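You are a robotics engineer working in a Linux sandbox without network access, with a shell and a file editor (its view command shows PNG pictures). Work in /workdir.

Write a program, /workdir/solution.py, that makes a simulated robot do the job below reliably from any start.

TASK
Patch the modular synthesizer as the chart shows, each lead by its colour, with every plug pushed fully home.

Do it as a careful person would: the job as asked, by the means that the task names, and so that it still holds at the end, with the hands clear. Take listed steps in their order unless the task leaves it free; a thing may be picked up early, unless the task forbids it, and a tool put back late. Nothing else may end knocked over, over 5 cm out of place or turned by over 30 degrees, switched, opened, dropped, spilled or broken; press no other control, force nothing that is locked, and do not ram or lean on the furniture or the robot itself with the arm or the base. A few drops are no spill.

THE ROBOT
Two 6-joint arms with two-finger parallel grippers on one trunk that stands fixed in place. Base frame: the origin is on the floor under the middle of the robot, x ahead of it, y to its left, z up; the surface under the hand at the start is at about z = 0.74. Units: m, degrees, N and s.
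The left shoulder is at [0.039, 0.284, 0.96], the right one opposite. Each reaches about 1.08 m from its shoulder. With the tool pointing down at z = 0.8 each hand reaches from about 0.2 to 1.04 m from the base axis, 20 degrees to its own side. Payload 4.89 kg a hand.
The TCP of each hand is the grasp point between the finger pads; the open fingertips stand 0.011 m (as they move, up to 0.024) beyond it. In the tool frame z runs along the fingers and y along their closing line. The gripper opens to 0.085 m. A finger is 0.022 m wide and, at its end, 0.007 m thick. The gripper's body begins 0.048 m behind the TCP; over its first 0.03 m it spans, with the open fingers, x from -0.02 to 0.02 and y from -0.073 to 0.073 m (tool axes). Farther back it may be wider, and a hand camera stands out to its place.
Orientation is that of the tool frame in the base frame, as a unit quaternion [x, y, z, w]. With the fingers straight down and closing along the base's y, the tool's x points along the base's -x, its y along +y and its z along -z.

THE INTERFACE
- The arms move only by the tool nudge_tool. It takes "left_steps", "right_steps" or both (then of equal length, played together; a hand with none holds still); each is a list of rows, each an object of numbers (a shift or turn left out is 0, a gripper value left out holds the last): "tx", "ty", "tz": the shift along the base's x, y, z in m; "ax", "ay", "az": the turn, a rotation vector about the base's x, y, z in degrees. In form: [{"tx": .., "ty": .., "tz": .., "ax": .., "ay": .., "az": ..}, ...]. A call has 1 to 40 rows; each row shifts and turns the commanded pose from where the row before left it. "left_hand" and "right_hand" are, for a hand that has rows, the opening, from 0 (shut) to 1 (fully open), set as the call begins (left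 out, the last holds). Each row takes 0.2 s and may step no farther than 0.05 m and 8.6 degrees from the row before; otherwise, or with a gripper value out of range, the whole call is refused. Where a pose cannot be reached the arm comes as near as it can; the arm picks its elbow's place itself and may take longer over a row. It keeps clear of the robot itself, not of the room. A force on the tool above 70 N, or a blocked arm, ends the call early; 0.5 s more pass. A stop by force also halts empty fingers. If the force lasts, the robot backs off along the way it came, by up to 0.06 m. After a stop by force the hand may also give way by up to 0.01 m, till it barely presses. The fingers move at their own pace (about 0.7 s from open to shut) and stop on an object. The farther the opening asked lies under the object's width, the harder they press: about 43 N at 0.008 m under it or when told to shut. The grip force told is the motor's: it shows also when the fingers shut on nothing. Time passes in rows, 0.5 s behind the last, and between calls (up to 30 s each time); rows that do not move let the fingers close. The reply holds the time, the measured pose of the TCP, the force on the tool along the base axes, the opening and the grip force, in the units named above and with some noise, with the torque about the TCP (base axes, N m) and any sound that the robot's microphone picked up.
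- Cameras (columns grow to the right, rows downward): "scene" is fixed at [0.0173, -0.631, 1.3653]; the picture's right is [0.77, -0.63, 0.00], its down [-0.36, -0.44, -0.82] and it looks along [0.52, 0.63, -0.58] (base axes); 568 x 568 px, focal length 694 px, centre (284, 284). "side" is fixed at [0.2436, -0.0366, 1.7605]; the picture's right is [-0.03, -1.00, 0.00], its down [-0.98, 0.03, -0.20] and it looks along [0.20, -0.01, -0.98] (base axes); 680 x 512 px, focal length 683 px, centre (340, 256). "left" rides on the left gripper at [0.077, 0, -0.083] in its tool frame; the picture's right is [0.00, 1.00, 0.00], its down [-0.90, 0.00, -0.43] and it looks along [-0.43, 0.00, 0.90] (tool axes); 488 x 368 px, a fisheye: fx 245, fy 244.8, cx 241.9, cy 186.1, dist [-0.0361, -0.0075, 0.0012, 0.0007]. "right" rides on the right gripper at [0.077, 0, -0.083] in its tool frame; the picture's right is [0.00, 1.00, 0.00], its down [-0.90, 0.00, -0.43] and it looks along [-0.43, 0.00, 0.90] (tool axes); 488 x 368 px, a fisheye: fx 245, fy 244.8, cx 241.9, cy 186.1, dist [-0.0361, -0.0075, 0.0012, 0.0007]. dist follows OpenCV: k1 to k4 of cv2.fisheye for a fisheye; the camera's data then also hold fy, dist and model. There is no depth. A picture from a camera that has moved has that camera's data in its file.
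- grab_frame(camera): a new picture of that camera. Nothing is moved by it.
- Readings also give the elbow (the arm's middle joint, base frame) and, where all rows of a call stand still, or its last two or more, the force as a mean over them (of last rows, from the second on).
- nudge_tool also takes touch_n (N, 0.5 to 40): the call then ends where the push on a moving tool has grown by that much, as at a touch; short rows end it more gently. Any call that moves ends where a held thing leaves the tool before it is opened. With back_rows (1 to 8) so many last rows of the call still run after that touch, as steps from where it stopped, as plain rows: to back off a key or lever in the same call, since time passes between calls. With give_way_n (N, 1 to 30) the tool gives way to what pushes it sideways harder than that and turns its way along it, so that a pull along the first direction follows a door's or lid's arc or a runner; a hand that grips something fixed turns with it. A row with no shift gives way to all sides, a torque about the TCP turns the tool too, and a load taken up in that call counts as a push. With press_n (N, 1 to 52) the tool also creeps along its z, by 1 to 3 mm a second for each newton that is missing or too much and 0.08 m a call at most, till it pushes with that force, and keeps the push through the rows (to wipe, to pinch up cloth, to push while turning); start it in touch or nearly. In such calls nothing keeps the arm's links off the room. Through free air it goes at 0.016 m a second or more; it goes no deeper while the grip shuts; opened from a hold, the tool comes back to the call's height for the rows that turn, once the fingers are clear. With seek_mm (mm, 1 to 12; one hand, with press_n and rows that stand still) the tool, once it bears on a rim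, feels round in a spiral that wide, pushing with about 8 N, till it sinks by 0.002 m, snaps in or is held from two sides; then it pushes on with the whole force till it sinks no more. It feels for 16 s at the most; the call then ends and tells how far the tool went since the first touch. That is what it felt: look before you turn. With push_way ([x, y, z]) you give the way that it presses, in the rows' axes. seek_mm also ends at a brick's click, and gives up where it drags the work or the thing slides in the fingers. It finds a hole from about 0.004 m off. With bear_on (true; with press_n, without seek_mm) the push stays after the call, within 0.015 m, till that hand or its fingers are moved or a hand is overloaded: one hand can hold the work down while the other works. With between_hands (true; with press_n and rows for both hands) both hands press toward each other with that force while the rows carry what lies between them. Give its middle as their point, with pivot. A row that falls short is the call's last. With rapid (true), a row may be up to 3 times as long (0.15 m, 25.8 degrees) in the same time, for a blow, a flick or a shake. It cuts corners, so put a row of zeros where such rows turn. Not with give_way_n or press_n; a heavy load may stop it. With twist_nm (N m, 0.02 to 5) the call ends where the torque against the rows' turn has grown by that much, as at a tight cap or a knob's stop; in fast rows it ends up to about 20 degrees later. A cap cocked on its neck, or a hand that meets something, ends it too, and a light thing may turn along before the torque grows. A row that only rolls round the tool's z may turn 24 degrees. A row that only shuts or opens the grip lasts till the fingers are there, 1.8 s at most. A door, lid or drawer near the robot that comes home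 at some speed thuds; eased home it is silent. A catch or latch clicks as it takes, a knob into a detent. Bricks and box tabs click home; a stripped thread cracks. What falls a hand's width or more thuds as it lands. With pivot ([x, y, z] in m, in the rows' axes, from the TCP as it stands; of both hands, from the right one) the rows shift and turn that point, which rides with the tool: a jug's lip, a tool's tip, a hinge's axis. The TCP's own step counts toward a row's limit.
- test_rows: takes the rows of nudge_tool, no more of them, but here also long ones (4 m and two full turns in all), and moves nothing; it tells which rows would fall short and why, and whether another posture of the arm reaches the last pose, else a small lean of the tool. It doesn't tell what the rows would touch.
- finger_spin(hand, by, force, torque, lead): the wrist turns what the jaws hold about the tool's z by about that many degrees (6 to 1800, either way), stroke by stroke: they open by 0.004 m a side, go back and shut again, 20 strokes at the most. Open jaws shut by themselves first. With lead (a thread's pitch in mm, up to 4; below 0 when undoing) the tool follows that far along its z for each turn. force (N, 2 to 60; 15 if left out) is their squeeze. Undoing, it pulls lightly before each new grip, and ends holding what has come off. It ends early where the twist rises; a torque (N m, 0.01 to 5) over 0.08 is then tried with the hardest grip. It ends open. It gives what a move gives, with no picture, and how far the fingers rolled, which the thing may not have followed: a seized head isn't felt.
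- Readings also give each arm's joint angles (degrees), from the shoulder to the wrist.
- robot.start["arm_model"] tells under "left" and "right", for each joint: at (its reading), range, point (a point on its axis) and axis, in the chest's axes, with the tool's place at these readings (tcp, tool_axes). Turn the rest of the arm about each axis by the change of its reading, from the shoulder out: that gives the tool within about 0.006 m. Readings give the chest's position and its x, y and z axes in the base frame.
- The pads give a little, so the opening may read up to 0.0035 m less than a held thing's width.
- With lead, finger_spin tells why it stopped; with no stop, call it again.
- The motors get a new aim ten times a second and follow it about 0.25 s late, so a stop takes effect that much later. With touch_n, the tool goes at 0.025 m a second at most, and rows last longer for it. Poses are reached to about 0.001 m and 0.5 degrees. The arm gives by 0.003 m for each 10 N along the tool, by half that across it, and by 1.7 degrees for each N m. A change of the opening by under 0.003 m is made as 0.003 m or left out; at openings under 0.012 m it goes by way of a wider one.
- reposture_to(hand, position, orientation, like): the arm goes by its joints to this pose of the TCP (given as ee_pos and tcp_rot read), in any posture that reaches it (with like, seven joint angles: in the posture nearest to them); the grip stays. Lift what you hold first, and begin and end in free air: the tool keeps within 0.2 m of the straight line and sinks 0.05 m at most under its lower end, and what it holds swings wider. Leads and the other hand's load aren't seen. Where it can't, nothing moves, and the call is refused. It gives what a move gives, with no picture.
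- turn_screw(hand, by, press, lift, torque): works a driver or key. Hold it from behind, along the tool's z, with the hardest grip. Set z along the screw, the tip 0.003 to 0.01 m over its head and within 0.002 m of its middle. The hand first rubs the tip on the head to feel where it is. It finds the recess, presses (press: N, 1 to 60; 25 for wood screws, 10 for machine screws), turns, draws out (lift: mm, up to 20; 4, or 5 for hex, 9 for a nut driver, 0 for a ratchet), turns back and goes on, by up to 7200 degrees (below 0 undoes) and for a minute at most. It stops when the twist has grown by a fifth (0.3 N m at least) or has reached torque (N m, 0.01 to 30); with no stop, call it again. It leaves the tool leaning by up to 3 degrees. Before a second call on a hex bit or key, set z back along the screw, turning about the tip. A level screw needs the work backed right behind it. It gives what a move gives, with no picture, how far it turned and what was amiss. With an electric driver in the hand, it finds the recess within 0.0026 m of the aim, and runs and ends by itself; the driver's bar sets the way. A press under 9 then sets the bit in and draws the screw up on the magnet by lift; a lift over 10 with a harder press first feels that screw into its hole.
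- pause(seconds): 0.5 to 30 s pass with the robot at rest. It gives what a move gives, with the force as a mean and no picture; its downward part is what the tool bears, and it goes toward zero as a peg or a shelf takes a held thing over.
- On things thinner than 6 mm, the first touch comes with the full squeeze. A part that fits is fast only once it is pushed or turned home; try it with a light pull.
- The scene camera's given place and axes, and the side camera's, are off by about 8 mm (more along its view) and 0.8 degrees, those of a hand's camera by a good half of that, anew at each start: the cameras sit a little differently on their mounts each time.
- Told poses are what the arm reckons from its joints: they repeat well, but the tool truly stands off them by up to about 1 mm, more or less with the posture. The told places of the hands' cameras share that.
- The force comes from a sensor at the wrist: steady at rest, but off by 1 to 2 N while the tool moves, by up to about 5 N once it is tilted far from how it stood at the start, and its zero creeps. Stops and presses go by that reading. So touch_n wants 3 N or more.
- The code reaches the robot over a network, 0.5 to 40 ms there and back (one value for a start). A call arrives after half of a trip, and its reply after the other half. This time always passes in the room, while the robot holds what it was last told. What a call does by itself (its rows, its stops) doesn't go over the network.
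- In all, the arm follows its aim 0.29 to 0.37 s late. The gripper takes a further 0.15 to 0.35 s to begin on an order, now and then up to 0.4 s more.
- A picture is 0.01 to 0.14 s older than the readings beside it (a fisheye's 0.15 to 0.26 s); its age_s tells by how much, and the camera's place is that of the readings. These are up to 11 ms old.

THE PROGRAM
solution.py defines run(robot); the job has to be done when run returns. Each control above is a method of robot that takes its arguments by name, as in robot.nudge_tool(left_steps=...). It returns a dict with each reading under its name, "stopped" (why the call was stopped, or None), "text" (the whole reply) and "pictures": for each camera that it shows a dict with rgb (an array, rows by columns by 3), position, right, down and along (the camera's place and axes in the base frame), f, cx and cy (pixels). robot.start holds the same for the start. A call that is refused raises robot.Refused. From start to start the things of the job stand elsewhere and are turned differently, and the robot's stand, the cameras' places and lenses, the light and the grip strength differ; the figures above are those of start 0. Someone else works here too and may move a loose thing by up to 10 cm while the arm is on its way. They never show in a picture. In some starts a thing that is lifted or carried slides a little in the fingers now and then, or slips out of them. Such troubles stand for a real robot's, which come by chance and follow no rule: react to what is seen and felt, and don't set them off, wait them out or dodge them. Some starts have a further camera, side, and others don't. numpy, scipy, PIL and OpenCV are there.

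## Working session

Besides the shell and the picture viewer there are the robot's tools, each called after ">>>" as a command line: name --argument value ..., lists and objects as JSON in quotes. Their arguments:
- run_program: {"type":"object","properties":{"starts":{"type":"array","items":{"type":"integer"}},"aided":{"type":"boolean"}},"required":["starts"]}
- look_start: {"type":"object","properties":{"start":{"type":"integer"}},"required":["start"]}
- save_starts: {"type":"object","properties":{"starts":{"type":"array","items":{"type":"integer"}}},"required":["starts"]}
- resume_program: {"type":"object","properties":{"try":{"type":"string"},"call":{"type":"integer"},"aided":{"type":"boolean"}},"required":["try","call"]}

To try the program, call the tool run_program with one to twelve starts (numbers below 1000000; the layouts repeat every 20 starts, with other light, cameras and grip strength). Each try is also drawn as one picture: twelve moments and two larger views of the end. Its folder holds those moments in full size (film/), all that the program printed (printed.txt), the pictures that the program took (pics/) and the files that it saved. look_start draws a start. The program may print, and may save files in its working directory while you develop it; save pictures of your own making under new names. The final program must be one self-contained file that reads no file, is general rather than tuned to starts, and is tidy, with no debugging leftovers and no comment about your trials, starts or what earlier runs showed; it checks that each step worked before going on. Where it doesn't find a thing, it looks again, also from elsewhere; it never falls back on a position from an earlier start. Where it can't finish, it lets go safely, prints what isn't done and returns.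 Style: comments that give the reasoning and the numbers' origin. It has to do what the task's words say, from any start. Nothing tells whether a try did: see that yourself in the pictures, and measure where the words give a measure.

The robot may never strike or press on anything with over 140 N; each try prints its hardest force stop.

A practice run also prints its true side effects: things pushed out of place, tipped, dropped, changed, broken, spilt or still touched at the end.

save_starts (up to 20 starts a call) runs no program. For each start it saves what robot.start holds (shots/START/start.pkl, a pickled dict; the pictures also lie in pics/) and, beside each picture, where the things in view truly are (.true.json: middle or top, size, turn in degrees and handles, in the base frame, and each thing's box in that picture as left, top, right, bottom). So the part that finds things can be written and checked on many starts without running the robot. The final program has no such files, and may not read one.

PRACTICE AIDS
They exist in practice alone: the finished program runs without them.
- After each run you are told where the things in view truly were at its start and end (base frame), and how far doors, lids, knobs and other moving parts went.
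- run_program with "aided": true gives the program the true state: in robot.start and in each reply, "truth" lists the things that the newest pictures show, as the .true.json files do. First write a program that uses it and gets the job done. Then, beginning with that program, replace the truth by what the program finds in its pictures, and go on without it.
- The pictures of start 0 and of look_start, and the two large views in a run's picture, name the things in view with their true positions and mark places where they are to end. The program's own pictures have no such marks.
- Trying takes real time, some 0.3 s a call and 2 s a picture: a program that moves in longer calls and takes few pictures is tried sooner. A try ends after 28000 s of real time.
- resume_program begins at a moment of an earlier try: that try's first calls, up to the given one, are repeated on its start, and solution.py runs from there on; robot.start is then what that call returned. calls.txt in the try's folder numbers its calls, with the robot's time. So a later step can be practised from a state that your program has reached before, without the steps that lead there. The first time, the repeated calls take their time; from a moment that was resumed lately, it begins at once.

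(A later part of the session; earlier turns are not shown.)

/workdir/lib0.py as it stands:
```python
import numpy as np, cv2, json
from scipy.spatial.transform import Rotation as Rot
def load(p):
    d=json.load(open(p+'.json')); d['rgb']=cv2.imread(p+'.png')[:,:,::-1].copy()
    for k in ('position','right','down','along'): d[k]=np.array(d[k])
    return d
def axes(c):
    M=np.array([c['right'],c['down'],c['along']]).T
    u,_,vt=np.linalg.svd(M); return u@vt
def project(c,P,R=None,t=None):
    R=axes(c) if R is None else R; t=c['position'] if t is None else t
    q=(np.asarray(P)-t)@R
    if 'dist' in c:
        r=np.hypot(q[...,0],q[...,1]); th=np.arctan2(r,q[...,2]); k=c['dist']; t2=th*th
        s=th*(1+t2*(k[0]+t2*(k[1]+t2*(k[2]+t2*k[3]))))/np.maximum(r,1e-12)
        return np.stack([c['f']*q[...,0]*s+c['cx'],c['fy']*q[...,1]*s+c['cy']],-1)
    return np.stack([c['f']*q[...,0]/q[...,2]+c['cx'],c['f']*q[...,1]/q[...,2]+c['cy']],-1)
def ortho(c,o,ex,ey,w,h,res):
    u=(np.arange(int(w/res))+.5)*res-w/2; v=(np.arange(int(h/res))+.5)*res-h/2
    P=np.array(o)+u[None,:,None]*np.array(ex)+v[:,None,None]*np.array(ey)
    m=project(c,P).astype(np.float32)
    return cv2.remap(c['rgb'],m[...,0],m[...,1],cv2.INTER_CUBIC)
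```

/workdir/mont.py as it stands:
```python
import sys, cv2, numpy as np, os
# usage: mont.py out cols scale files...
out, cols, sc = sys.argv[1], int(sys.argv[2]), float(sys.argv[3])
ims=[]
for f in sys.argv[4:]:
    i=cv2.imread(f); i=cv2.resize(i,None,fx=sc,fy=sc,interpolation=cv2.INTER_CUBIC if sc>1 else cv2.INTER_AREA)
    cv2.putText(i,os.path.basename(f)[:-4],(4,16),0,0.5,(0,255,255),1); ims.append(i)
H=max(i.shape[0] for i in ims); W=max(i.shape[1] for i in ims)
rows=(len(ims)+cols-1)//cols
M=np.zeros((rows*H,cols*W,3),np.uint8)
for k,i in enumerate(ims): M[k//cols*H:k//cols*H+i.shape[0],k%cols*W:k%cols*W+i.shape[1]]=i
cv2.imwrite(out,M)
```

View /workdir/v/a.png

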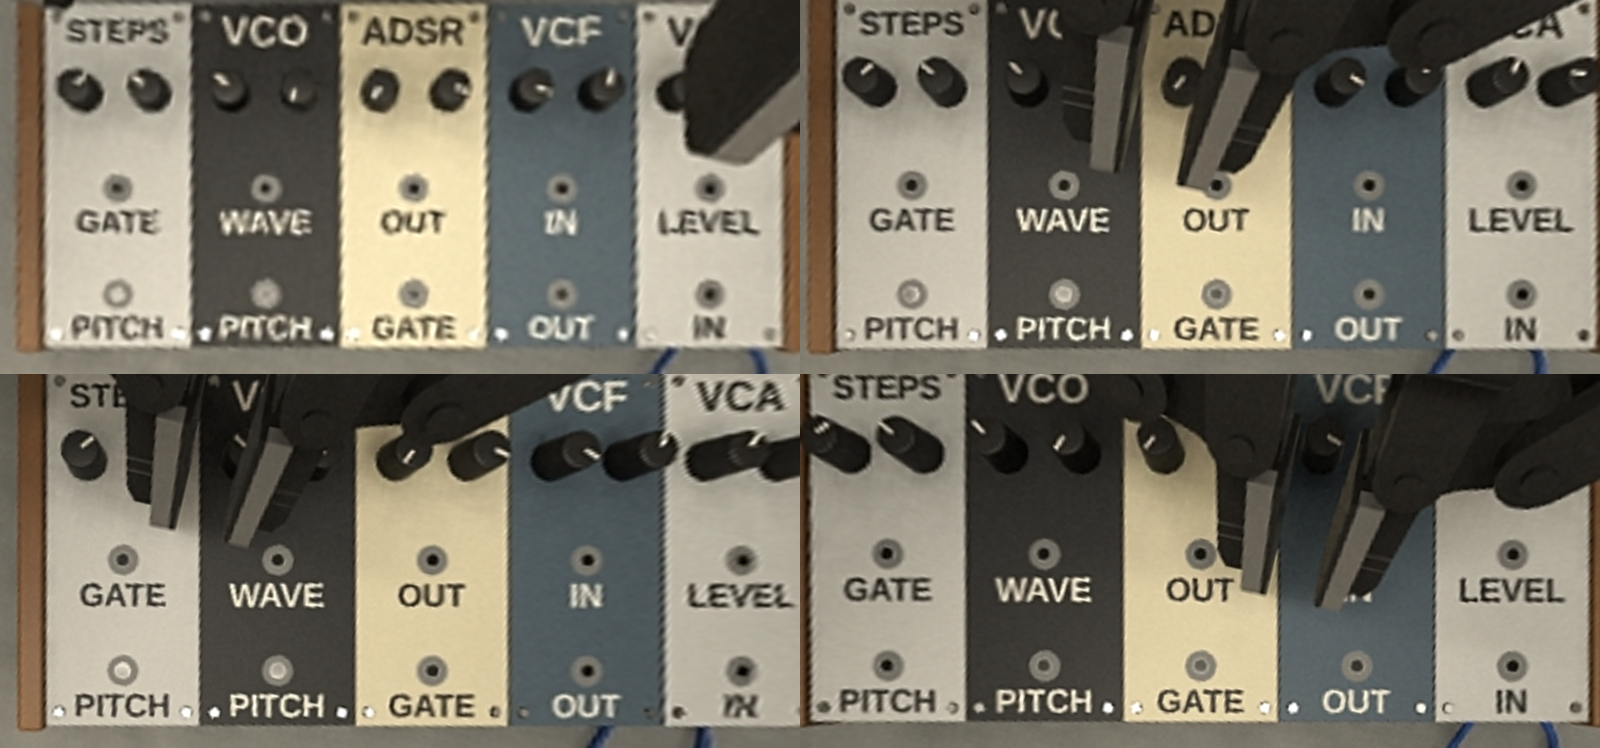

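```bash
cd /workdir && python3 - <<'E'
from lib0 import *
from scipy.optimize import least_squares
a=np.radians(-77); ex=np.array([np.cos(a),np.sin(a),0]); ey=np.array([np.sin(a),-np.cos(a),0])
# hand-read jack centres in the rectified views
obs={'003':[(117,187,0,0),(265,187,1,0),(414,188,2,0),(561,188,3,0),(709,188,4,0),(118,294,0,1),(266,294,1,1),(413,294,2,1),(562,294,3,1),(709,294,4,1)],
'006':[(111,185,0,0),(263.5,185,1,0),(416,185,2,0),(569,185,3,0),(721,185,4,0),(111,294,0,1),(264,294,1,1),(416,294,2,1),(569,294,3,1),(721,294,4,1)],
'010':[(122,184,0,0),(277,184,1,0),(432,185,2,0),(587,185,3,0),(742,185,4,0),(122,295,0,1),(277,295,1,1),(432,295,2,1),(587,295,3,1),(742,295,4,1)],
'012':[(87,178,0,0),(243,178,1,0),(400,179,2,0),(713,179,4,0),(87,290,0,1),(243,290,1,1),(400,290,2,1),(556,290,3,1),(713,290,4,1)]}
cams={n:load(f'runs/002_start0/pics/{n}_left') for n in obs}
px={n:project(cams[n],np.array([0.503,-0.025,0.79])+np.array([((u+.5)*.0004-.16)*ex+((v+.5)*.0004-.075)*ey for u,v,_,_ in o])) for n,o in obs.items()}
def res(x):
    e=np.array([np.cos(x[3]),np.sin(x[3]),0]); f=np.array([np.sin(x[3]),-np.cos(x[3]),0]); out=[]
    for n,o in obs.items():
        P=np.array([x[:3]+(i-2)*x[4]*e+j*x[5]*f for _,_,i,j in o]); R=axes(cams[n])
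        out.append((project(cams[n],P,R@Rot.from_rotvec(x[6:9]).as_matrix(),cams[n]['position']+R@x[9:12])-px[n]).ravel())
    return np.r_[np.concatenate(out),x[6:9]/0.008*.2,x[9:12]/.005*.2]
s=least_squares(res,[.5,-.025,.8,a,.056,.04,0,0,0,0,0,0]); print(s.x.round(4),np.degrees(s.x[3]),s.fun.std())
E
cat > explib.py <<'E'
import numpy as np, time, pickle
from scipy.spatial.transform import Rotation as Rot
np.set_printoptions(precision=4, suppress=True)
D = Rot.from_quat([0,1,0,0])
def ori(yaw, tilt):
    return Rot.from_euler('z', yaw, degrees=True)*Rot.from_euler('y', tilt, degrees=True)*D
class X:
    def __init__(s, robot): s.robot=robot; s.r=robot.start; s.truth=robot.start.get('truth')
    def pose(s,h): return np.array(s.r[h+'_ee_pos']), Rot.from_quat(s.r[h+'_tcp_rot'])
    def show(s,h,tag=''):
        r=s.r
        print(tag,h,r[h+'_ee_pos'],'F',r.get(h+'_mean force',r[h+'_contact_force']),'M',r[h+'_moment'],'w',r[h+'_width'],r[h+'_finger_force'],'stop',r['stopped'],'t',r['t'],'q',r[h+'_joint angles'],{k:v for k,v in r.items() if not k.startswith(('left_','right_','chest','right joints','left joints')) and k not in ('t','stopped','text','pictures','truth')})
    def move(s,h,p=None,R=None,grip=None,step=0.03,rstep=7,hold=2,tag='',**kw):
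        p0,R0=s.pose(h)
        p=p0 if p is None else np.array(p); R=R0 if R is None else R
        rv=(R*R0.inv()).as_rotvec(degrees=True); d=p-p0
        n=max(1,int(np.ceil(max(np.linalg.norm(d)/step,np.linalg.norm(rv)/rstep))))
        rows=[dict(zip(('tx','ty','tz','ax','ay','az'),map(float,np.r_[d,rv]/n)))]*n+[{'tx':0.0}]*hold
        while rows:
            a={h+'_steps':rows[:40]}; rows=rows[40:]
            if grip is not None: a[h+'_hand']=grip
            s.r=s.robot.nudge_tool(**a,**kw)
        s.show(h,tag); return s.r
    def grip(s,h,g,n=6):
        s.r=s.robot.nudge_tool(**{h+'_steps':[{'tx':0.0}]*n,h+'_hand':g}); s.show(h,'grip')
    def grab(s,c):
        r=s.robot.grab_frame(camera=c); s.truth=r.get('truth'); return r['pictures'][c]
    def plugs(s,col):
        return [t for t in s.truth if t['name']==col+' plug']
E
cat > e1.py <<'E'
def run(robot):
    x=X(robot)
    x.move('right',[0.45,-0.35,1.1],D)
    p=x.plugs('yellow')[0]; c=np.array(p['centre']); yaw=p['yaw']+90
    a=-np.array([np.cos(np.radians(yaw)),np.sin(np.radians(yaw)),0])
    R=ori(yaw,45); M=R.as_matrix()
    def tcp(corner): return corner-0.024*M[:,2]+0.011*M[:,0]
    c1=c-a*0.007; c1[2]=0.741
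    x.move('left',tcp(c1)+[0,0,0.06],R,grip=0.35); x.grab('left')
    x.move('left',tcp(c1)+[0,0,0.004],R,step=0.01); x.grab('left'); x.grab('scene'); x.grab('side')
    x.move('left',tcp(c1),R,step=0.002); 
    x.grip('left',0.0); x.grab('left')
    x.move('left',tcp(c1)+[0,0,0.06],R,step=0.01); x.grab('left'); x.grab('scene'); print(x.plugs('yellow'))
    x.move('left',tcp(c1)+[0.05,0,0.12],ori(yaw,0),step=0.01); x.grab('left'); x.grab('scene'); print(x.plugs('yellow'))
    x.move('left',[0.40,0.08,0.90],ori(13,-45),step=0.01); x.grab('left'); x.grab('scene'); x.grab('side'); print(x.plugs('yellow'))
E
cat explib.py e1.py > solution.py
```

```text
[ 0.5072 -0.0433  0.8096 -1.352   0.056   0.04   -0.0068  0.0014  0.0074
 -0.0149  0.004  -0.0027] -77.46579529292858 0.39041618909287434
```

>>> run_program --starts '[0]' --aided true

```text
start 0: the program ran to its end; ended at 21 s after 20 calls; force stops 0; side effects: ms yellow lead a is still touched; picture: runs/003_start0/film.png
truly, at the start (base frame, m): yellow lead middle [0.35, 0.212, 0.743]; yellow plug middle [0.251, 0.189, 0.746], turned -66.0 degrees; yellow plug middle [0.268, 0.153, 0.746], turned -66.0 degrees; green lead middle [0.513, -0.376, 0.743]; green plug middle [0.438, -0.306, 0.746], turned -122.0 degrees; green plug middle [0.417, -0.34, 0.746], turned -122.0 degrees; red lead middle [0.537, 0.312, 0.743]; red plug middle [0.435, 0.32, 0.746], turned -83.0 degrees; red plug middle [0.44, 0.28, 0.746], turned -83.0 degrees; blue lead middle [0.409, -0.173, 0.743]; blue plug middle [0.312, -0.142, 0.746], turned -96.0 degrees; blue plug middle [0.308, -0.182, 0.746], turned -96.0 degrees; orange lead middle [0.223, -0.15, 0.743]; orange plug middle [0.277, -0.064, 0.746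], turned 159.0 degrees; orange plug middle [0.24, -0.05, 0.746], turned 159.0 degrees; polish bottle middle [0.545, 0.375, 0.795], turned -75.0 degrees
truly, at the end (base frame, m): yellow lead middle [0.49, 0.108, 0.879]; yellow plug middle [0.42, 0.085, 0.883], turned -78.0 degrees; yellow plug middle [0.438, 0.123, 0.759], turned -13.0 degrees; green lead middle [0.513, -0.376, 0.743]; green plug middle [0.438, -0.306, 0.746], turned -122.0 degrees; green plug middle [0.417, -0.34, 0.746], turned -122.0 degrees; red lead middle [0.537, 0.312, 0.743]; red plug middle [0.435, 0.32, 0.746], turned -83.0 degrees; red plug middle [0.44, 0.28, 0.746], turned -83.0 degrees; blue lead middle [0.409, -0.173, 0.743]; blue plug middle [0.312, -0.142, 0.746], turned -96.0 degrees; blue plug middle [0.308, -0.182, 0.746], turned -96.0 degrees; orange lead middle [0.223, -0.15, 0.743]; orange plug middle [0.277, -0.064, 0.746], turned 159.0 degrees; orange plug middle [0.24, -0.05, 0.746], turned 159.0 degrees; modular synthesizer middle [0.503, -0.025, 0.772], turned -77.0 degrees
 right [0.4498, -0.3504, 1.1002] F [-0.26, -0.08, -0.19] M [0.0, 0.07, 0.01] w 0.0852 0.0 stop None t 2.1 q [-9.7, -16.1, 0.0, 109.9, 93.6, 89.9, -9.6] {}
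 left [0.2658, 0.1959, 0.826] F [-2.08, 3.3, -0.43] M [-0.35, -0.21, 0.38] w 0.0293 0.0 stop None t 5.6 q [3.2, 8.6, 0.0, 135.2, 102.4, 71.2, 19.9] {}
 left [0.2657, 0.1953, 0.7689] F [-1.92, 3.52, -0.01] M [-0.38, -0.25, 0.42] w 0.0293 0.1 stop None t 7.9 q [3.3, 18.3, 0.0, 137.3, 114.1, 71.1, 20.0] {}
 left [0.2656, 0.1953, 0.7657] F [-1.76, 3.34, -0.07] M [-0.36, -0.19, 0.39] w 0.0293 0.1 stop None t 9.4 q [3.3, 18.9, 0.0, 137.3, 114.6, 71.0, 20.5] {}
grip left [0.2656, 0.1953, 0.7657] F [-1.78, 3.37, -0.02] M [-0.34, -0.17, 0.36] w 0.012 43.1 stop None t 11.9 q [3.3, 18.9, 0.0, 137.3, 114.6, 71.0, 20.5] {}
 left [0.2658, 0.1948, 0.8258] F [-2.08, 3.18, 0.04] M [-0.33, -0.24, 0.36] w 0.012 42.5 stop None t 14.4 q [3.4, 9.0, 0.0, 134.9, 102.0, 71.0, 20.0] {}
[{'name': 'yellow plug', 'centre': [0.251, 0.188, 0.806], 'size': [0.012, 0.012, 0.049], 'yaw': -66.0, 'tilt': 90, 'foot_top_z': [0.8, 0.812]}, {'name': 'yellow plug', 'centre': [0.269, 0.15, 0.746], 'size': [0.012, 0.012, 0.049], 'yaw': -66.0, 'tilt': 90, 'foot_top_z': [0.738, 0.754]}]
 left [0.315, 0.1962, 0.8864] F [-0.04, 0.23, -0.02] M [-0.01, -0.07, -0.02] w 0.012 42.9 stop None t 17.1 q [17.9, -12.8, 0.0, 141.8, 129.2, 89.9, 41.7] {}
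[{'name': 'yellow plug', 'centre': [0.318, 0.197, 0.861], 'size': [0.012, 0.012, 0.049], 'yaw': -67.0, 'tilt': 45, 'foot_top_z': [0.839, 0.883]}, {'name': 'yellow plug', 'centre': [0.291, 0.153, 0.749], 'size': [0.012, 0.012, 0.049], 'yaw': -42.0, 'tilt': 72, 'foot_top_z': [0.734, 0.764]}]
 left [0.4006, 0.0808, 0.8993] F [2.61, -1.98, 0.85] M [0.16, 0.34, 0.25] w 0.012 43.0 stop None t 21.2 q [46.5, 15.8, 0.0, 135.4, 178.2, 127.5, 50.3] {}
[{'name': 'yellow plug', 'centre': [0.42, 0.085, 0.883], 'size': [0.012, 0.012, 0.049], 'yaw': -78.0, 'tilt': 1, 'foot_top_z': [0.858, 0.907]}, {'name': 'yellow plug', 'centre': [0.438, 0.123, 0.759], 'size': [0.012, 0.012, 0.049], 'yaw': -13.0, 'tilt': 40, 'foot_top_z': [0.736, 0.782]}]
```

```bash
cd /workdir/runs/003_start0/pics; ls *.png | tr '\n' ' '; python3 /workdir/mont.py /workdir/v/a.png 3 1.0 005_left.png 010_left.png 018_left.png 006_scene.png 013_scene.png 016_scene.png 019_scene.png 020_side.png 007_side.png
```

```text
000_left.png 000_right.png 000_scene.png 000_side.png 004_left.png 006_left.png 007_scene.png 008_side.png 011_left.png 014_left.png 015_scene.png 017_left.png 018_scene.png 020_left.png 021_scene.png 022_side.png [ WARN:0@0.008] global loadsave.cpp:275 findDecoder imread_('005_left.png'): can't open/read file: check file path/integrity
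Traceback (most recent call last):
  File "/workdir/mont.py", line 6, in <module>
    i=cv2.imread(f); i=cv2.resize(i,None,fx=sc,fy=sc,interpolation=cv2.INTER_CUBIC if sc>1 else cv2.INTER_AREA)
                       ~~~~~~~~~~^^^^^^^^^^^^^^^^^^^^^^^^^^^^^^^^^^^^^^^^^^^^^^^^^^^^^^^^^^^^^^^^^^^^^^^^^^^^^^
cv2.error: OpenCV(4.12.0) /io/opencv/modules/imgproc/src/resize.cpp:4208: error: (-215:Assertion failed) !ssize.empty() in function 'resize'
```

View /workdir/v/a.png

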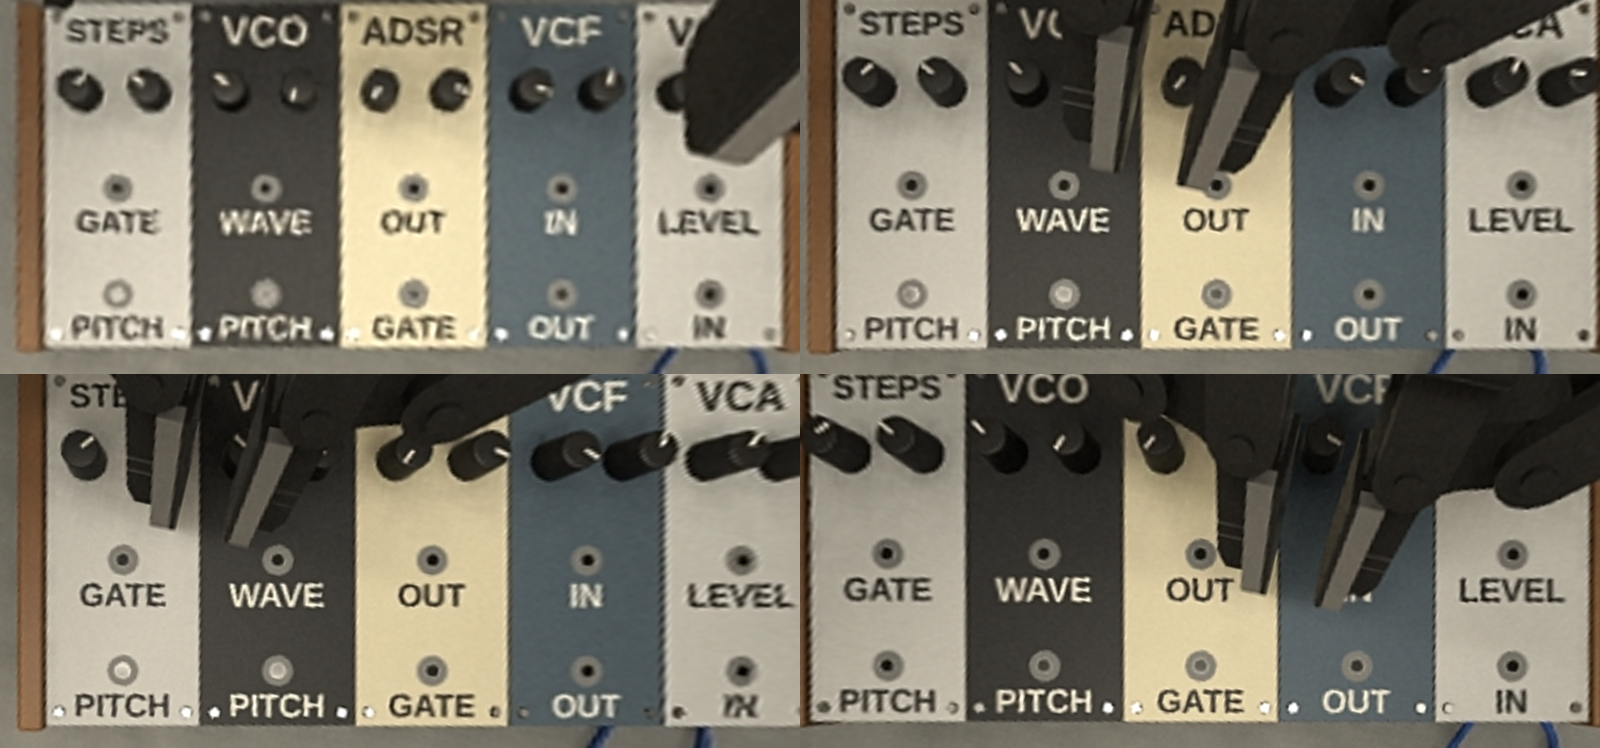

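```bash
cd /workdir/runs/003_start0/pics; python3 - <<'E'
import cv2, numpy as np
r=lambda n:cv2.imread(n+'.png')
top=np.hstack([r('006_left'),r('011_left'),r('020_left')])
def crop(n,x,y,w=244,h=184): return cv2.resize(r(n)[y:y+h,x:x+w],(488,368),interpolation=cv2.INTER_CUBIC)
mid=np.hstack([crop('007_scene',20,170),crop('015_scene',20,170),crop('018_scene',20,150)])
bot=np.hstack([crop('021_scene',80,130),crop('022_side',120,170),crop('008_side',60,240)])
cv2.imwrite('/workdir/v/a.png',np.vstack([top,mid,bot]))
E
```

```text
(no output)
```

View /workdir/v/a.png

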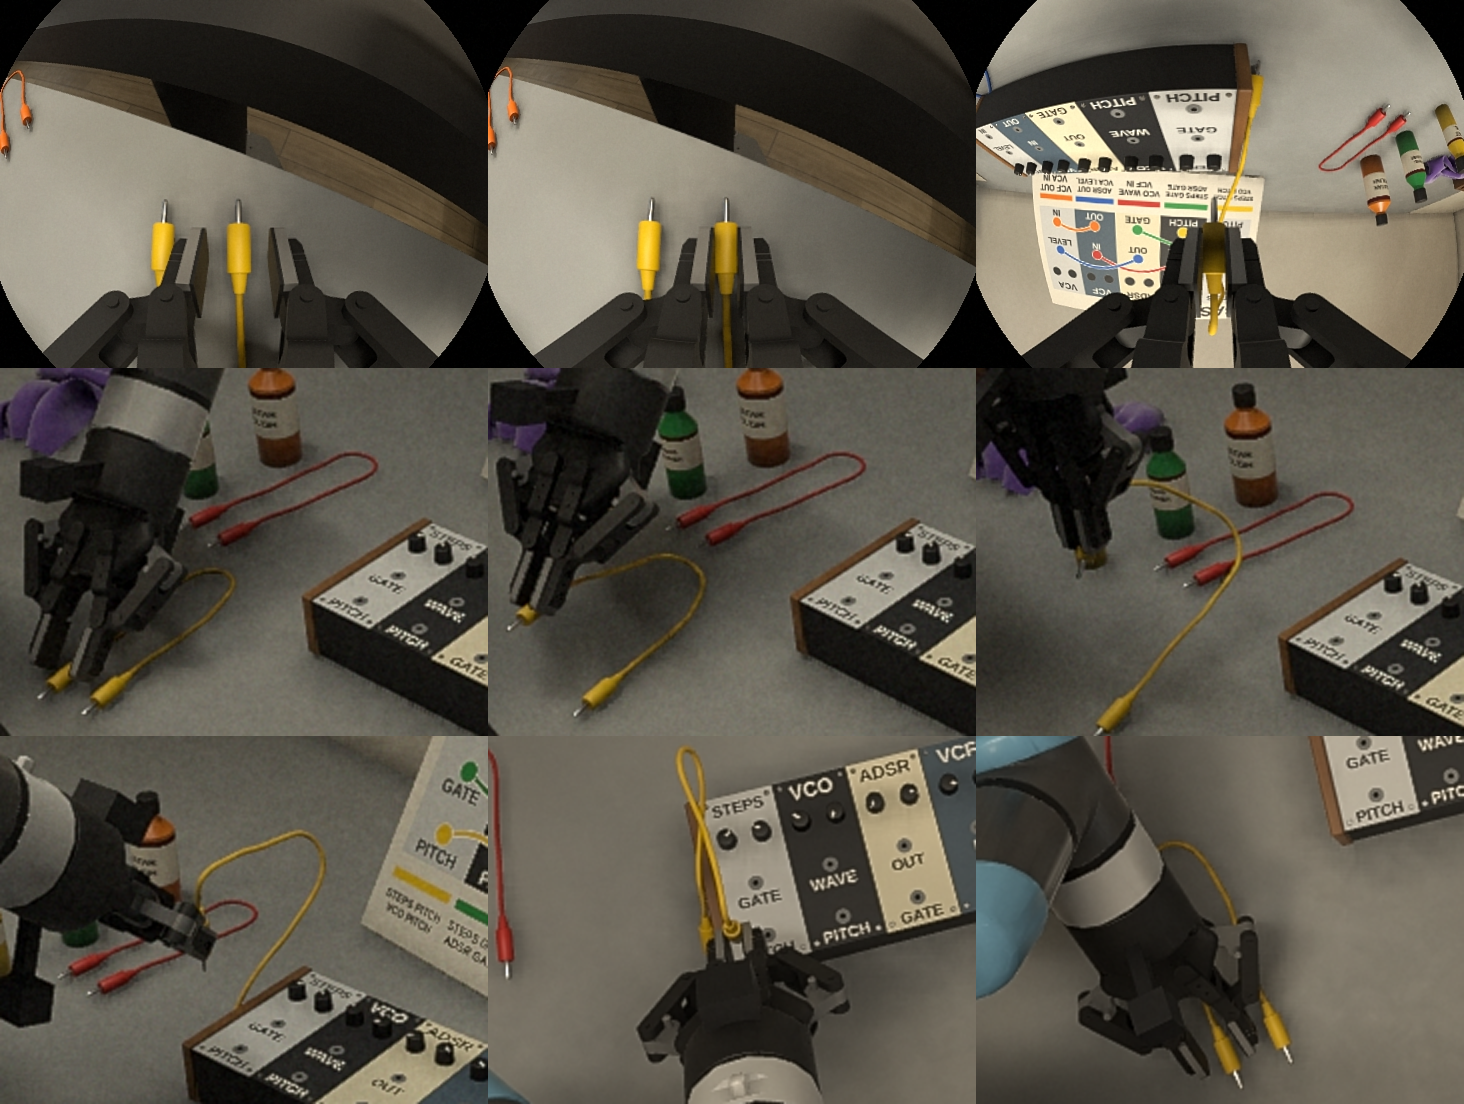

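```bash
cd /workdir && cat > e2.py <<'E'
def jack(i,row,c=(0.503,-0.025),yaw=-77):
    a=np.radians(yaw); e=np.array([np.cos(a),np.sin(a),0]); f=np.array([np.sin(a),-np.cos(a),0])
    return np.array([c[0],c[1],0.804])+(i-2)*0.056*e+(0.0045+0.04*row)*f
def run(robot):
    x=X(robot); x.grab('left')
    p=max(x.plugs('yellow'),key=lambda t:t['centre'][2]); tip=np.array(p['centre'])-[0,0,0.0245]
    off=x.pose('left')[0]-tip; print(off)
    J=jack(0,1); print(J)
    x.move('left',J+off+[0,0,0.02],step=0.01)
    x.move('left',J+off+[0,0,0.004],step=0.004,hold=4); x.grab('left'); x.grab('scene'); print(x.plugs('yellow'))
    for k in range(20):
        x.move('left',J+off+[0,0,0.002-0.001*k],step=0.001,hold=3)
        f=x.r['left_mean force']
        if f[2]>25: break
    x.grab('left'); x.grab('scene'); print(x.plugs('yellow'))
E
cat explib.py e2.py > solution.py
```

```text
(no output)
```

>>> resume_program --try "runs/003_start0" --call 17 --aided true

```text
start 0: the program ran to its end; ended at 58 s after 27 calls; force stops 0; side effects: ms yellow lead a is still touched; picture: runs/004_start0/film.png
truly, at the start (base frame, m): yellow lead middle [0.35, 0.212, 0.743]; yellow plug middle [0.251, 0.189, 0.746], turned -66.0 degrees; yellow plug middle [0.268, 0.153, 0.746], turned -66.0 degrees; green lead middle [0.513, -0.376, 0.743]; green plug middle [0.438, -0.306, 0.746], turned -122.0 degrees; green plug middle [0.417, -0.34, 0.746], turned -122.0 degrees; red lead middle [0.537, 0.312, 0.743]; red plug middle [0.435, 0.32, 0.746], turned -83.0 degrees; red plug middle [0.44, 0.28, 0.746], turned -83.0 degrees; blue lead middle [0.409, -0.173, 0.743]; blue plug middle [0.312, -0.142, 0.746], turned -96.0 degrees; blue plug middle [0.308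, -0.182, 0.746], turned -96.0 degrees; orange lead middle [0.223, -0.15, 0.743]; orange plug middle [0.277, -0.064, 0.746], turned 159.0 degrees; orange plug middle [0.24, -0.05, 0.746], turned 159.0 degrees; polish bottle middle [0.545, 0.375, 0.795], turned -75.0 degrees
truly, at the end (base frame, m): yellow lead middle [0.497, 0.091, 0.846]; yellow plug middle [0.435, 0.075, 0.812], turned -78.0 degrees; yellow plug middle [0.441, 0.14, 0.759], turned -58.0 degrees; green lead middle [0.513, -0.376, 0.743]; green plug middle [0.438, -0.306, 0.746], turned -122.0 degrees; green plug middle [0.417, -0.34, 0.746], turned -122.0 degrees; red lead middle [0.537, 0.312, 0.743]; red plug middle [0.435, 0.32, 0.746], turned -83.0 degrees; red plug middle [0.44, 0.28, 0.746], turned -83.0 degrees; blue lead middle [0.409, -0.173, 0.743]; blue plug middle [0.312, -0.142, 0.746], turned -96.0 degrees; blue plug middle [0.308, -0.182, 0.746], turned -96.0 degrees; orange lead middle [0.223, -0.15, 0.743]; orange plug middle [0.277, -0.064, 0.746], turned 159.0 degrees; orange plug middle [0.24, -0.05, 0.746], turned 159.0 degrees; modular synthesizer middle [0.503, -0.025, 0.772], turned -77.0 degrees
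op None t 35.6 q [46.1, 27.1, 0.0, 133.8, 188.1, 127.4, 49.9] {}
 left [0.4157, 0.0705, 0.8411] F [2.17, -2.0, 0.62] M [0.2, 0.3, 0.26] w 0.012 42.8 stop None t 37.2 q [46.0, 27.3, 0.0, 133.9, 188.4, 127.3, 49.8] {}
 left [0.4148, 0.0696, 0.8401] F [2.95, -2.08, 0.67] M [0.21, 0.41, 0.31] w 0.012 42.8 stop None t 38.9 q [46.1, 27.5, 0.0, 133.8, 188.5, 127.4, 49.9] {}
 left [0.4149, 0.0696, 0.8393] F [2.83, -2.0, 0.84] M [0.18, 0.42, 0.29] w 0.012 42.4 stop None t 40.6 q [46.1, 27.7, 0.0, 133.8, 188.7, 127.4, 49.9] {}
 left [0.4154, 0.0702, 0.8372] F [2.68, -2.03, 0.61] M [0.22, 0.37, 0.31] w 0.012 43.0 stop None t 42.2 q [46.0, 28.0, 0.0, 133.9, 189.1, 127.3, 49.8] {}
 left [0.4154, 0.0702, 0.8372] F [2.73, -2.04, 0.54] M [0.24, 0.38, 0.33] w 0.012 42.7 stop None t 43.7 q [46.0, 28.0, 0.0, 133.9, 189.1, 127.3, 49.8] {}
 left [0.4147, 0.0693, 0.8355] F [2.7, -2.27, 0.82] M [0.24, 0.34, 0.32] w 0.012 42.9 stop None t 45.3 q [46.1, 28.3, 0.0, 133.8, 189.3, 127.4, 50.0] {}
 left [0.4147, 0.0708, 0.8349] F [2.47, -2.39, 0.65] M [0.23, 0.35, 0.31] w 0.012 43.3 stop None t 46.8 q [46.0, 28.4, 0.0, 134.0, 189.6, 127.3, 49.8] {}
 left [0.4156, 0.0701, 0.8337] F [2.55, -2.01, 0.55] M [0.18, 0.31, 0.27] w 0.012 42.7 stop None t 48.5 q [46.0, 28.6, 0.0, 133.9, 189.7, 127.3, 49.8] {}
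 left [0.415, 0.0694, 0.8327] F [2.76, -2.0, 0.62] M [0.19, 0.38, 0.29] w 0.012 42.6 stop None t 49.9 q [46.1, 28.8, 0.0, 133.8, 189.7, 127.4, 49.9] {}
 left [0.4147, 0.0704, 0.8321] F [2.74, -2.23, 0.93] M [0.21, 0.36, 0.29] w 0.012 43.2 stop None t 51.6 q [46.0, 28.9, 0.0, 134.0, 190.1, 127.3, 49.8] {}
 left [0.4157, 0.0698, 0.8311] F [2.77, -1.52, 1.15] M [0.25, 0.35, 0.32] w 0.012 42.3 stop None t 53.2 q [46.0, 29.1, 0.0, 133.8, 190.1, 127.4, 49.8] {}
 left [0.4154, 0.0701, 0.8309] F [4.97, -3.31, 3.06] M [0.18, 0.18, 0.26] w 0.012 42.9 stop None t 54.9 q [46.1, 29.3, 0.0, 134.0, 190.8, 127.4, 49.7] {}
 left [0.4151, 0.0701, 0.8295] F [5.78, -3.15, 5.04] M [0.16, 0.06, 0.22] w 0.012 42.9 stop None t 56.8 q [46.1, 29.7, 0.0, 134.0, 191.4, 127.6, 49.8] {}
 left [0.4149, 0.0703, 0.8283] F [5.95, -2.89, 6.3] M [0.2, 0.1, 0.26] w 0.012 42.9 stop None t 58.4 q [46.2, 30.0, 0.0, 134.0, 191.7, 127.6, 49.8] {}
[{'name': 'yellow plug', 'centre': [0.435, 0.075, 0.812], 'size': [0.012, 0.012, 0.049], 'yaw': -78.0, 'tilt': 0, 'foot_top_z': [0.787, 0.837]}, {'name': 'yellow plug', 'centre': [0.441, 0.14, 0.759], 'size': [0.012, 0.012, 0.049], 'yaw': -58.0, 'tilt': 40, 'foot_top_z': [0.736, 0.783]}]
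```

```bash
cd /workdir/runs/004_start0; cut -c1-110 printed.txt | head -16; cd pics; ls *.png | tr '\n' ' '; python3 - <<'E'
import cv2, numpy as np, glob
L=sorted(glob.glob('*left.png'))[-2:]; S=sorted(glob.glob('*scene.png'))[-2:]
r=cv2.imread
def crop(n,x,y,w=244,h=184): return cv2.resize(r(n)[y:y+h,x:x+w],(732,552),interpolation=cv2.INTER_CUBIC)
cv2.imwrite('/workdir/v/a.png',np.vstack([np.hstack([crop(L[0],122,110),crop(L[1],122,110)]),np.hstack([crop(S[0],100,160),crop(S[1],100,160)])]))
E
```

```text
[-0.0194 -0.0041  0.0409]
[0.4344 0.0741 0.804 ]
 left [0.4153, 0.0703, 0.8649] F [2.63, -2.13, 0.37] M [0.2, 0.29, 0.27] w 0.012 42.9 stop None t 23.1 q [46.0
 left [0.4148, 0.0695, 0.849] F [2.33, -2.25, 0.7] M [0.26, 0.32, 0.33] w 0.012 42.7 stop None t 25.6 q [46.1,
[{'name': 'yellow plug', 'centre': [0.434, 0.074, 0.832], 'size': [0.012, 0.012, 0.049], 'yaw': -78.0, 'tilt':
 left [0.4149, 0.0693, 0.8471] F [2.44, -2.4, 0.82] M [0.22, 0.39, 0.31] w 0.012 42.3 stop None t 27.5 q [46.1
 left [0.4159, 0.0703, 0.8459] F [2.24, -2.2, 0.74] M [0.2, 0.34, 0.3] w 0.012 43.1 stop None t 29.1 q [46.0, 
 left [0.4144, 0.0701, 0.8451] F [2.58, -2.03, 0.67] M [0.22, 0.36, 0.3] w 0.012 42.7 stop None t 30.8 q [46.1
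 left [0.4148, 0.0709, 0.8441] F [2.47, -2.21, 0.59] M [0.24, 0.34, 0.32] w 0.012 43.4 stop None t 32.5 q [46.
 left [0.4148, 0.0698, 0.8421] F [2.43, -2.13, 0.22] M [0.26, 0.31, 0.31] w 0.012 42.7 stop None t 34.1 q [46.
 left [0.4148, 0.0698, 0.8421] F [2.44, -2.15, 0.16] M [0.27, 0.27, 0.32] w 0.012 42.9 stop None t 35.6 q [46.
 left [0.4157, 0.0705, 0.8411] F [2.17, -2.0, 0.62] M [0.2, 0.3, 0.26] w 0.012 42.8 stop None t 37.2 q [46.0, 
 left [0.4148, 0.0696, 0.8401] F [2.95, -2.08, 0.67] M [0.21, 0.41, 0.31] w 0.012 42.8 stop None t 38.9 q [46.
 left [0.4149, 0.0696, 0.8393] F [2.83, -2.0, 0.84] M [0.18, 0.42, 0.29] w 0.012 42.4 stop None t 40.6 q [46.1
 left [0.4154, 0.0702, 0.8372] F [2.68, -2.03, 0.61] M [0.22, 0.37, 0.31] w 0.012 43.0 stop None t 42.2 q [46.
 left [0.4154, 0.0702, 0.8372] F [2.73, -2.04, 0.54] M [0.24, 0.38, 0.33] w 0.012 42.7 stop None t 43.7 q [46.
022_left.png 026_left.png 027_scene.png 053_left.png 054_scene.png 
```

View /workdir/v/a.png

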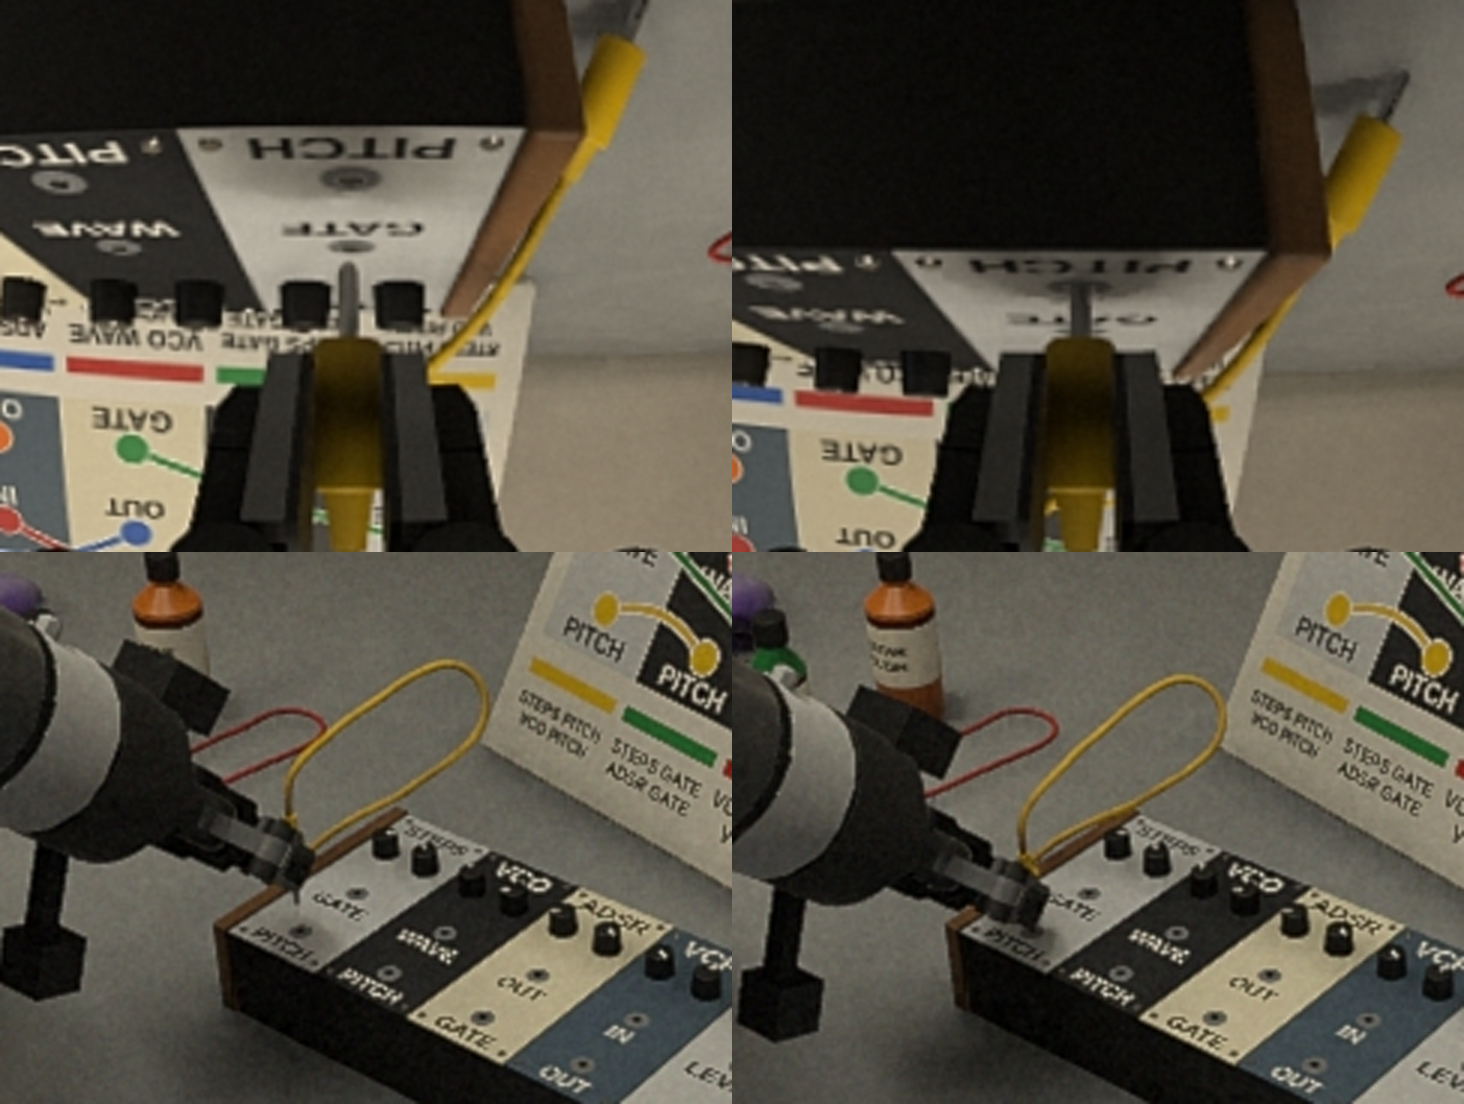

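```bash
cd /workdir && cat > e3.py <<'E'
def run(robot):
    x=X(robot)
    for k in range(22):
        x.r=robot.nudge_tool(left_steps=[{'tz':-0.001}]+[{'tx':0.0}]*3); r=x.r
        x.grab('left'); p=max(x.plugs('yellow'),key=lambda t:t['centre'][2])
        print(r['left_ee_pos'],r['left_mean force'],p['centre'],p['tilt'],[l for l in r['text'].split('\n') if not l.startswith(('left','right','chest','t:'))])
        f=x.r['left_mean force']
        if f[2]>28: break
    x.grab('scene')
    x.move('left',x.pose('left')[0]+[0,0,0.003]); 
    x.grip('left',0.3); x.grab('left'); print(x.plugs('yellow'))
    p,R=x.pose('left')
    x.move('left',p-R.as_matrix()[:,2]*0.08,step=0.01); x.grab('left'); x.grab('scene');print(x.plugs('yellow'))
    x.move('left',[0.35,0.2,1.05],ori(0,0)); x.grab('left'); x.grab('scene'); x.grab('side'); print(x.plugs('yellow'))
E
cat explib.py e3.py > solution.py; tail -3 runs/004_start0/calls.txt
```

```text
42 58.4 s nudge_tool
43 58.5 s grab_frame
44 58.5 s grab_frame
```

>>> resume_program --try "runs/004_start0" --call 40 --aided true

```text
start 0: the program ran to its end; ended at 98 s after 55 calls; force stops 0; side effects: none; picture: runs/005_start0/film.png
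truly, at the start (base frame, m): yellow lead middle [0.35, 0.212, 0.743]; yellow plug middle [0.251, 0.189, 0.746], turned -66.0 degrees; yellow plug middle [0.268, 0.153, 0.746], turned -66.0 degrees; green lead middle [0.513, -0.376, 0.743]; green plug middle [0.438, -0.306, 0.746], turned -122.0 degrees; green plug middle [0.417, -0.34, 0.746], turned -122.0 degrees; red lead middle [0.537, 0.312, 0.743]; red plug middle [0.435, 0.32, 0.746], turned -83.0 degrees; red plug middle [0.44, 0.28, 0.746], turned -83.0 degrees; blue lead middle [0.409, -0.173, 0.743]; blue plug middle [0.312, -0.142, 0.746], turned -96.0 degrees; blue plug middle [0.308, -0.182, 0.746], turned -96.0 degrees; orange lead middle [0.223, -0.15, 0.743]; orange plug middle [0.277, -0.064, 0.746], turned 159.0 degrees; orange plug middle [0.24, -0.05, 0.746], turned 159.0 degrees; polish bottle middle [0.545, 0.375, 0.795], turned -75.0 degrees
truly, at the end (base frame, m): yellow lead middle [0.496, 0.09, 0.843]; yellow plug middle [0.435, 0.075, 0.803], turned -78.0 degrees; yellow plug middle [0.442, 0.141, 0.759], turned -62.0 degrees; green lead middle [0.513, -0.376, 0.743]; green plug middle [0.438, -0.306, 0.746], turned -122.0 degrees; green plug middle [0.417, -0.34, 0.746], turned -122.0 degrees; red lead middle [0.537, 0.312, 0.743]; red plug middle [0.435, 0.32, 0.746], turned -83.0 degrees; red plug middle [0.44, 0.28, 0.746], turned -83.0 degrees; blue lead middle [0.409, -0.173, 0.743]; blue plug middle [0.312, -0.142, 0.746], turned -96.0 degrees; blue plug middle [0.308, -0.182, 0.746], turned -96.0 degrees; orange lead middle [0.223, -0.15, 0.743]; orange plug middle [0.277, -0.064, 0.746], turned 159.0 degrees; orange plug middle [0.24, -0.05, 0.746], turned 159.0 degrees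; oil bottle middle [0.38, 0.37, 0.783], turned -75.0 degrees
.415, 0.0699, 0.8241] [4.24, -2.33, 9.21] [0.435, 0.075, 0.808] 0 []
[0.4147, 0.0701, 0.8236] [5.13, -2.91, 10.96] [0.435, 0.075, 0.807] 0 []
[0.4149, 0.0699, 0.8231] [2.85, -1.11, 13.2] [0.435, 0.075, 0.807] 0 []
[0.4149, 0.0699, 0.8229] [2.65, -0.75, 14.09] [0.435, 0.075, 0.807] 0 []
[0.415, 0.07, 0.8189] [3.9, -1.66, 7.91] [0.435, 0.075, 0.803] 0 ['heard: snap']
[0.4149, 0.0701, 0.8187] [5.6, -3.01, 8.53] [0.435, 0.075, 0.803] 0 []
[0.4149, 0.07, 0.8187] [3.44, -1.42, 11.88] [0.435, 0.075, 0.803] 0 []
[0.4148, 0.07, 0.8186] [3.15, -0.91, 14.4] [0.435, 0.075, 0.803] 0 []
[0.4148, 0.0699, 0.8186] [2.97, -0.62, 16.86] [0.435, 0.075, 0.802] 1 []
[0.4147, 0.0699, 0.8185] [2.78, -0.33, 19.3] [0.435, 0.075, 0.802] 1 []
[0.4146, 0.0699, 0.8185] [2.66, -0.12, 21.95] [0.434, 0.075, 0.802] 1 []
[0.4146, 0.0698, 0.8184] [2.64, 0.03, 24.55] [0.434, 0.075, 0.802] 1 []
[0.4146, 0.0697, 0.8185] [2.66, 0.22, 27.0] [0.434, 0.075, 0.802] 1 []
[0.4146, 0.0696, 0.8184] [2.8, 0.49, 29.87] [0.434, 0.075, 0.802] 1 []
 left [0.4147, 0.0698, 0.8185] F [5.71, -1.89, 22.48] M [0.31, -0.12, 0.32] w 0.012 42.5 stop None t 89.0 q [46.5, 32.3, 0.0, 133.9, 194.2, 128.4, 50.0] {}
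grip left [0.4147, 0.0698, 0.8186] F [3.17, -2.29, 0.95] M [0.23, 0.38, 0.34] w 0.0252 0.1 stop None t 92.2 q [46.5, 32.3, 0.0, 133.9, 194.2, 128.4, 50.0] {}
[{'name': 'yellow plug', 'centre': [0.435, 0.075, 0.803], 'size': [0.012, 0.012, 0.049], 'yaw': -78.0, 'tilt': 0, 'foot_top_z': [0.778, 0.827]}, {'name': 'yellow plug', 'centre': [0.442, 0.141, 0.759], 'size': [0.012, 0.012, 0.049], 'yaw': -62.0, 'tilt': 40, 'foot_top_z': [0.735, 0.783]}]
 left [0.3583, 0.0579, 0.8652] F [2.5, -2.03, 0.62] M [0.24, 0.37, 0.32] w 0.0252 0.2 stop None t 95.1 q [53.3, 20.6, 0.0, 135.8, 178.5, 130.3, 57.9] {}
[{'name': 'yellow plug', 'centre': [0.435, 0.075, 0.803], 'size': [0.012, 0.012, 0.049], 'yaw': -78.0, 'tilt': 0, 'foot_top_z': [0.778, 0.827]}, {'name': 'yellow plug', 'centre': [0.442, 0.141, 0.759], 'size': [0.012, 0.012, 0.049], 'yaw': -62.0, 'tilt': 40, 'foot_top_z': [0.735, 0.783]}]
 left [0.3496, 0.2005, 1.0508] F [-0.94, 0.27, 0.39] M [0.1, 0.02, 0.0] w 0.0252 0.0 stop None t 97.9 q [15.5, -20.5, 0.0, 120.1, 99.6, 89.9, 15.5] {}
[{'name': 'yellow plug', 'centre': [0.435, 0.075, 0.803], 'size': [0.012, 0.012, 0.049], 'yaw': -78.0, 'tilt': 0, 'foot_top_z': [0.778, 0.827]}, {'name': 'yellow plug', 'centre': [0.442, 0.141, 0.759], 'size': [0.012, 0.012, 0.049], 'yaw': -62.0, 'tilt': 40, 'foot_top_z': [0.735, 0.783]}]
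```

```bash
cd /workdir/runs/005_start0; cut -c1-110 printed.txt | head -10; cd pics; ls *.png | tail -12 | tr '\n' ' '; python3 - <<'E'
import cv2, numpy as np, glob
L=sorted(glob.glob('*left.png')); S=sorted(glob.glob('*scene.png'))[-2:]; D=sorted(glob.glob('*side.png'))[-1]
r=cv2.imread
def crop(n,x,y,w=244,h=184): return cv2.resize(r(n)[y:y+h,x:x+w],(488,368),interpolation=cv2.INTER_CUBIC)
cv2.imwrite('/workdir/v/a.png',np.vstack([np.hstack([crop(L[-4],122,130),crop(L[-3],122,130),crop(L[-2],122,60)]),np.hstack([crop(S[1],100,160),crop(D,120,150),r(L[-1])])]))
E
```

```text
[0.4151, 0.0704, 0.8306] [5.28, -3.48, 4.8] [0.435, 0.075, 0.814] 0 []
[0.4151, 0.0701, 0.829] [3.71, -2.27, 4.63] [0.435, 0.075, 0.812] 0 []
[0.4149, 0.0703, 0.8288] [4.83, -3.11, 5.15] [0.435, 0.075, 0.812] 0 []
[0.4153, 0.07, 0.826] [3.89, -2.24, 3.1] [0.435, 0.075, 0.81] 0 []
[0.4151, 0.0701, 0.8256] [5.49, -3.39, 2.64] [0.435, 0.075, 0.809] 0 []
[0.4155, 0.07, 0.8252] [3.55, -1.97, 5.14] [0.435, 0.075, 0.809] 0 []
[0.4153, 0.0702, 0.8249] [5.27, -3.23, 6.03] [0.435, 0.075, 0.809] 0 []
[0.415, 0.0699, 0.8245] [3.44, -1.7, 8.26] [0.435, 0.075, 0.808] 0 []
[0.415, 0.0699, 0.8241] [4.24, -2.33, 9.21] [0.435, 0.075, 0.808] 0 []
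[0.4147, 0.0701, 0.8236] [5.13, -2.91, 10.96] [0.435, 0.075, 0.807] 0 []
092_left.png 094_left.png 097_left.png 099_left.png 101_left.png 102_scene.png 105_left.png 108_left.png 109_scene.png 111_left.png 112_scene.png 113_side.png 
```

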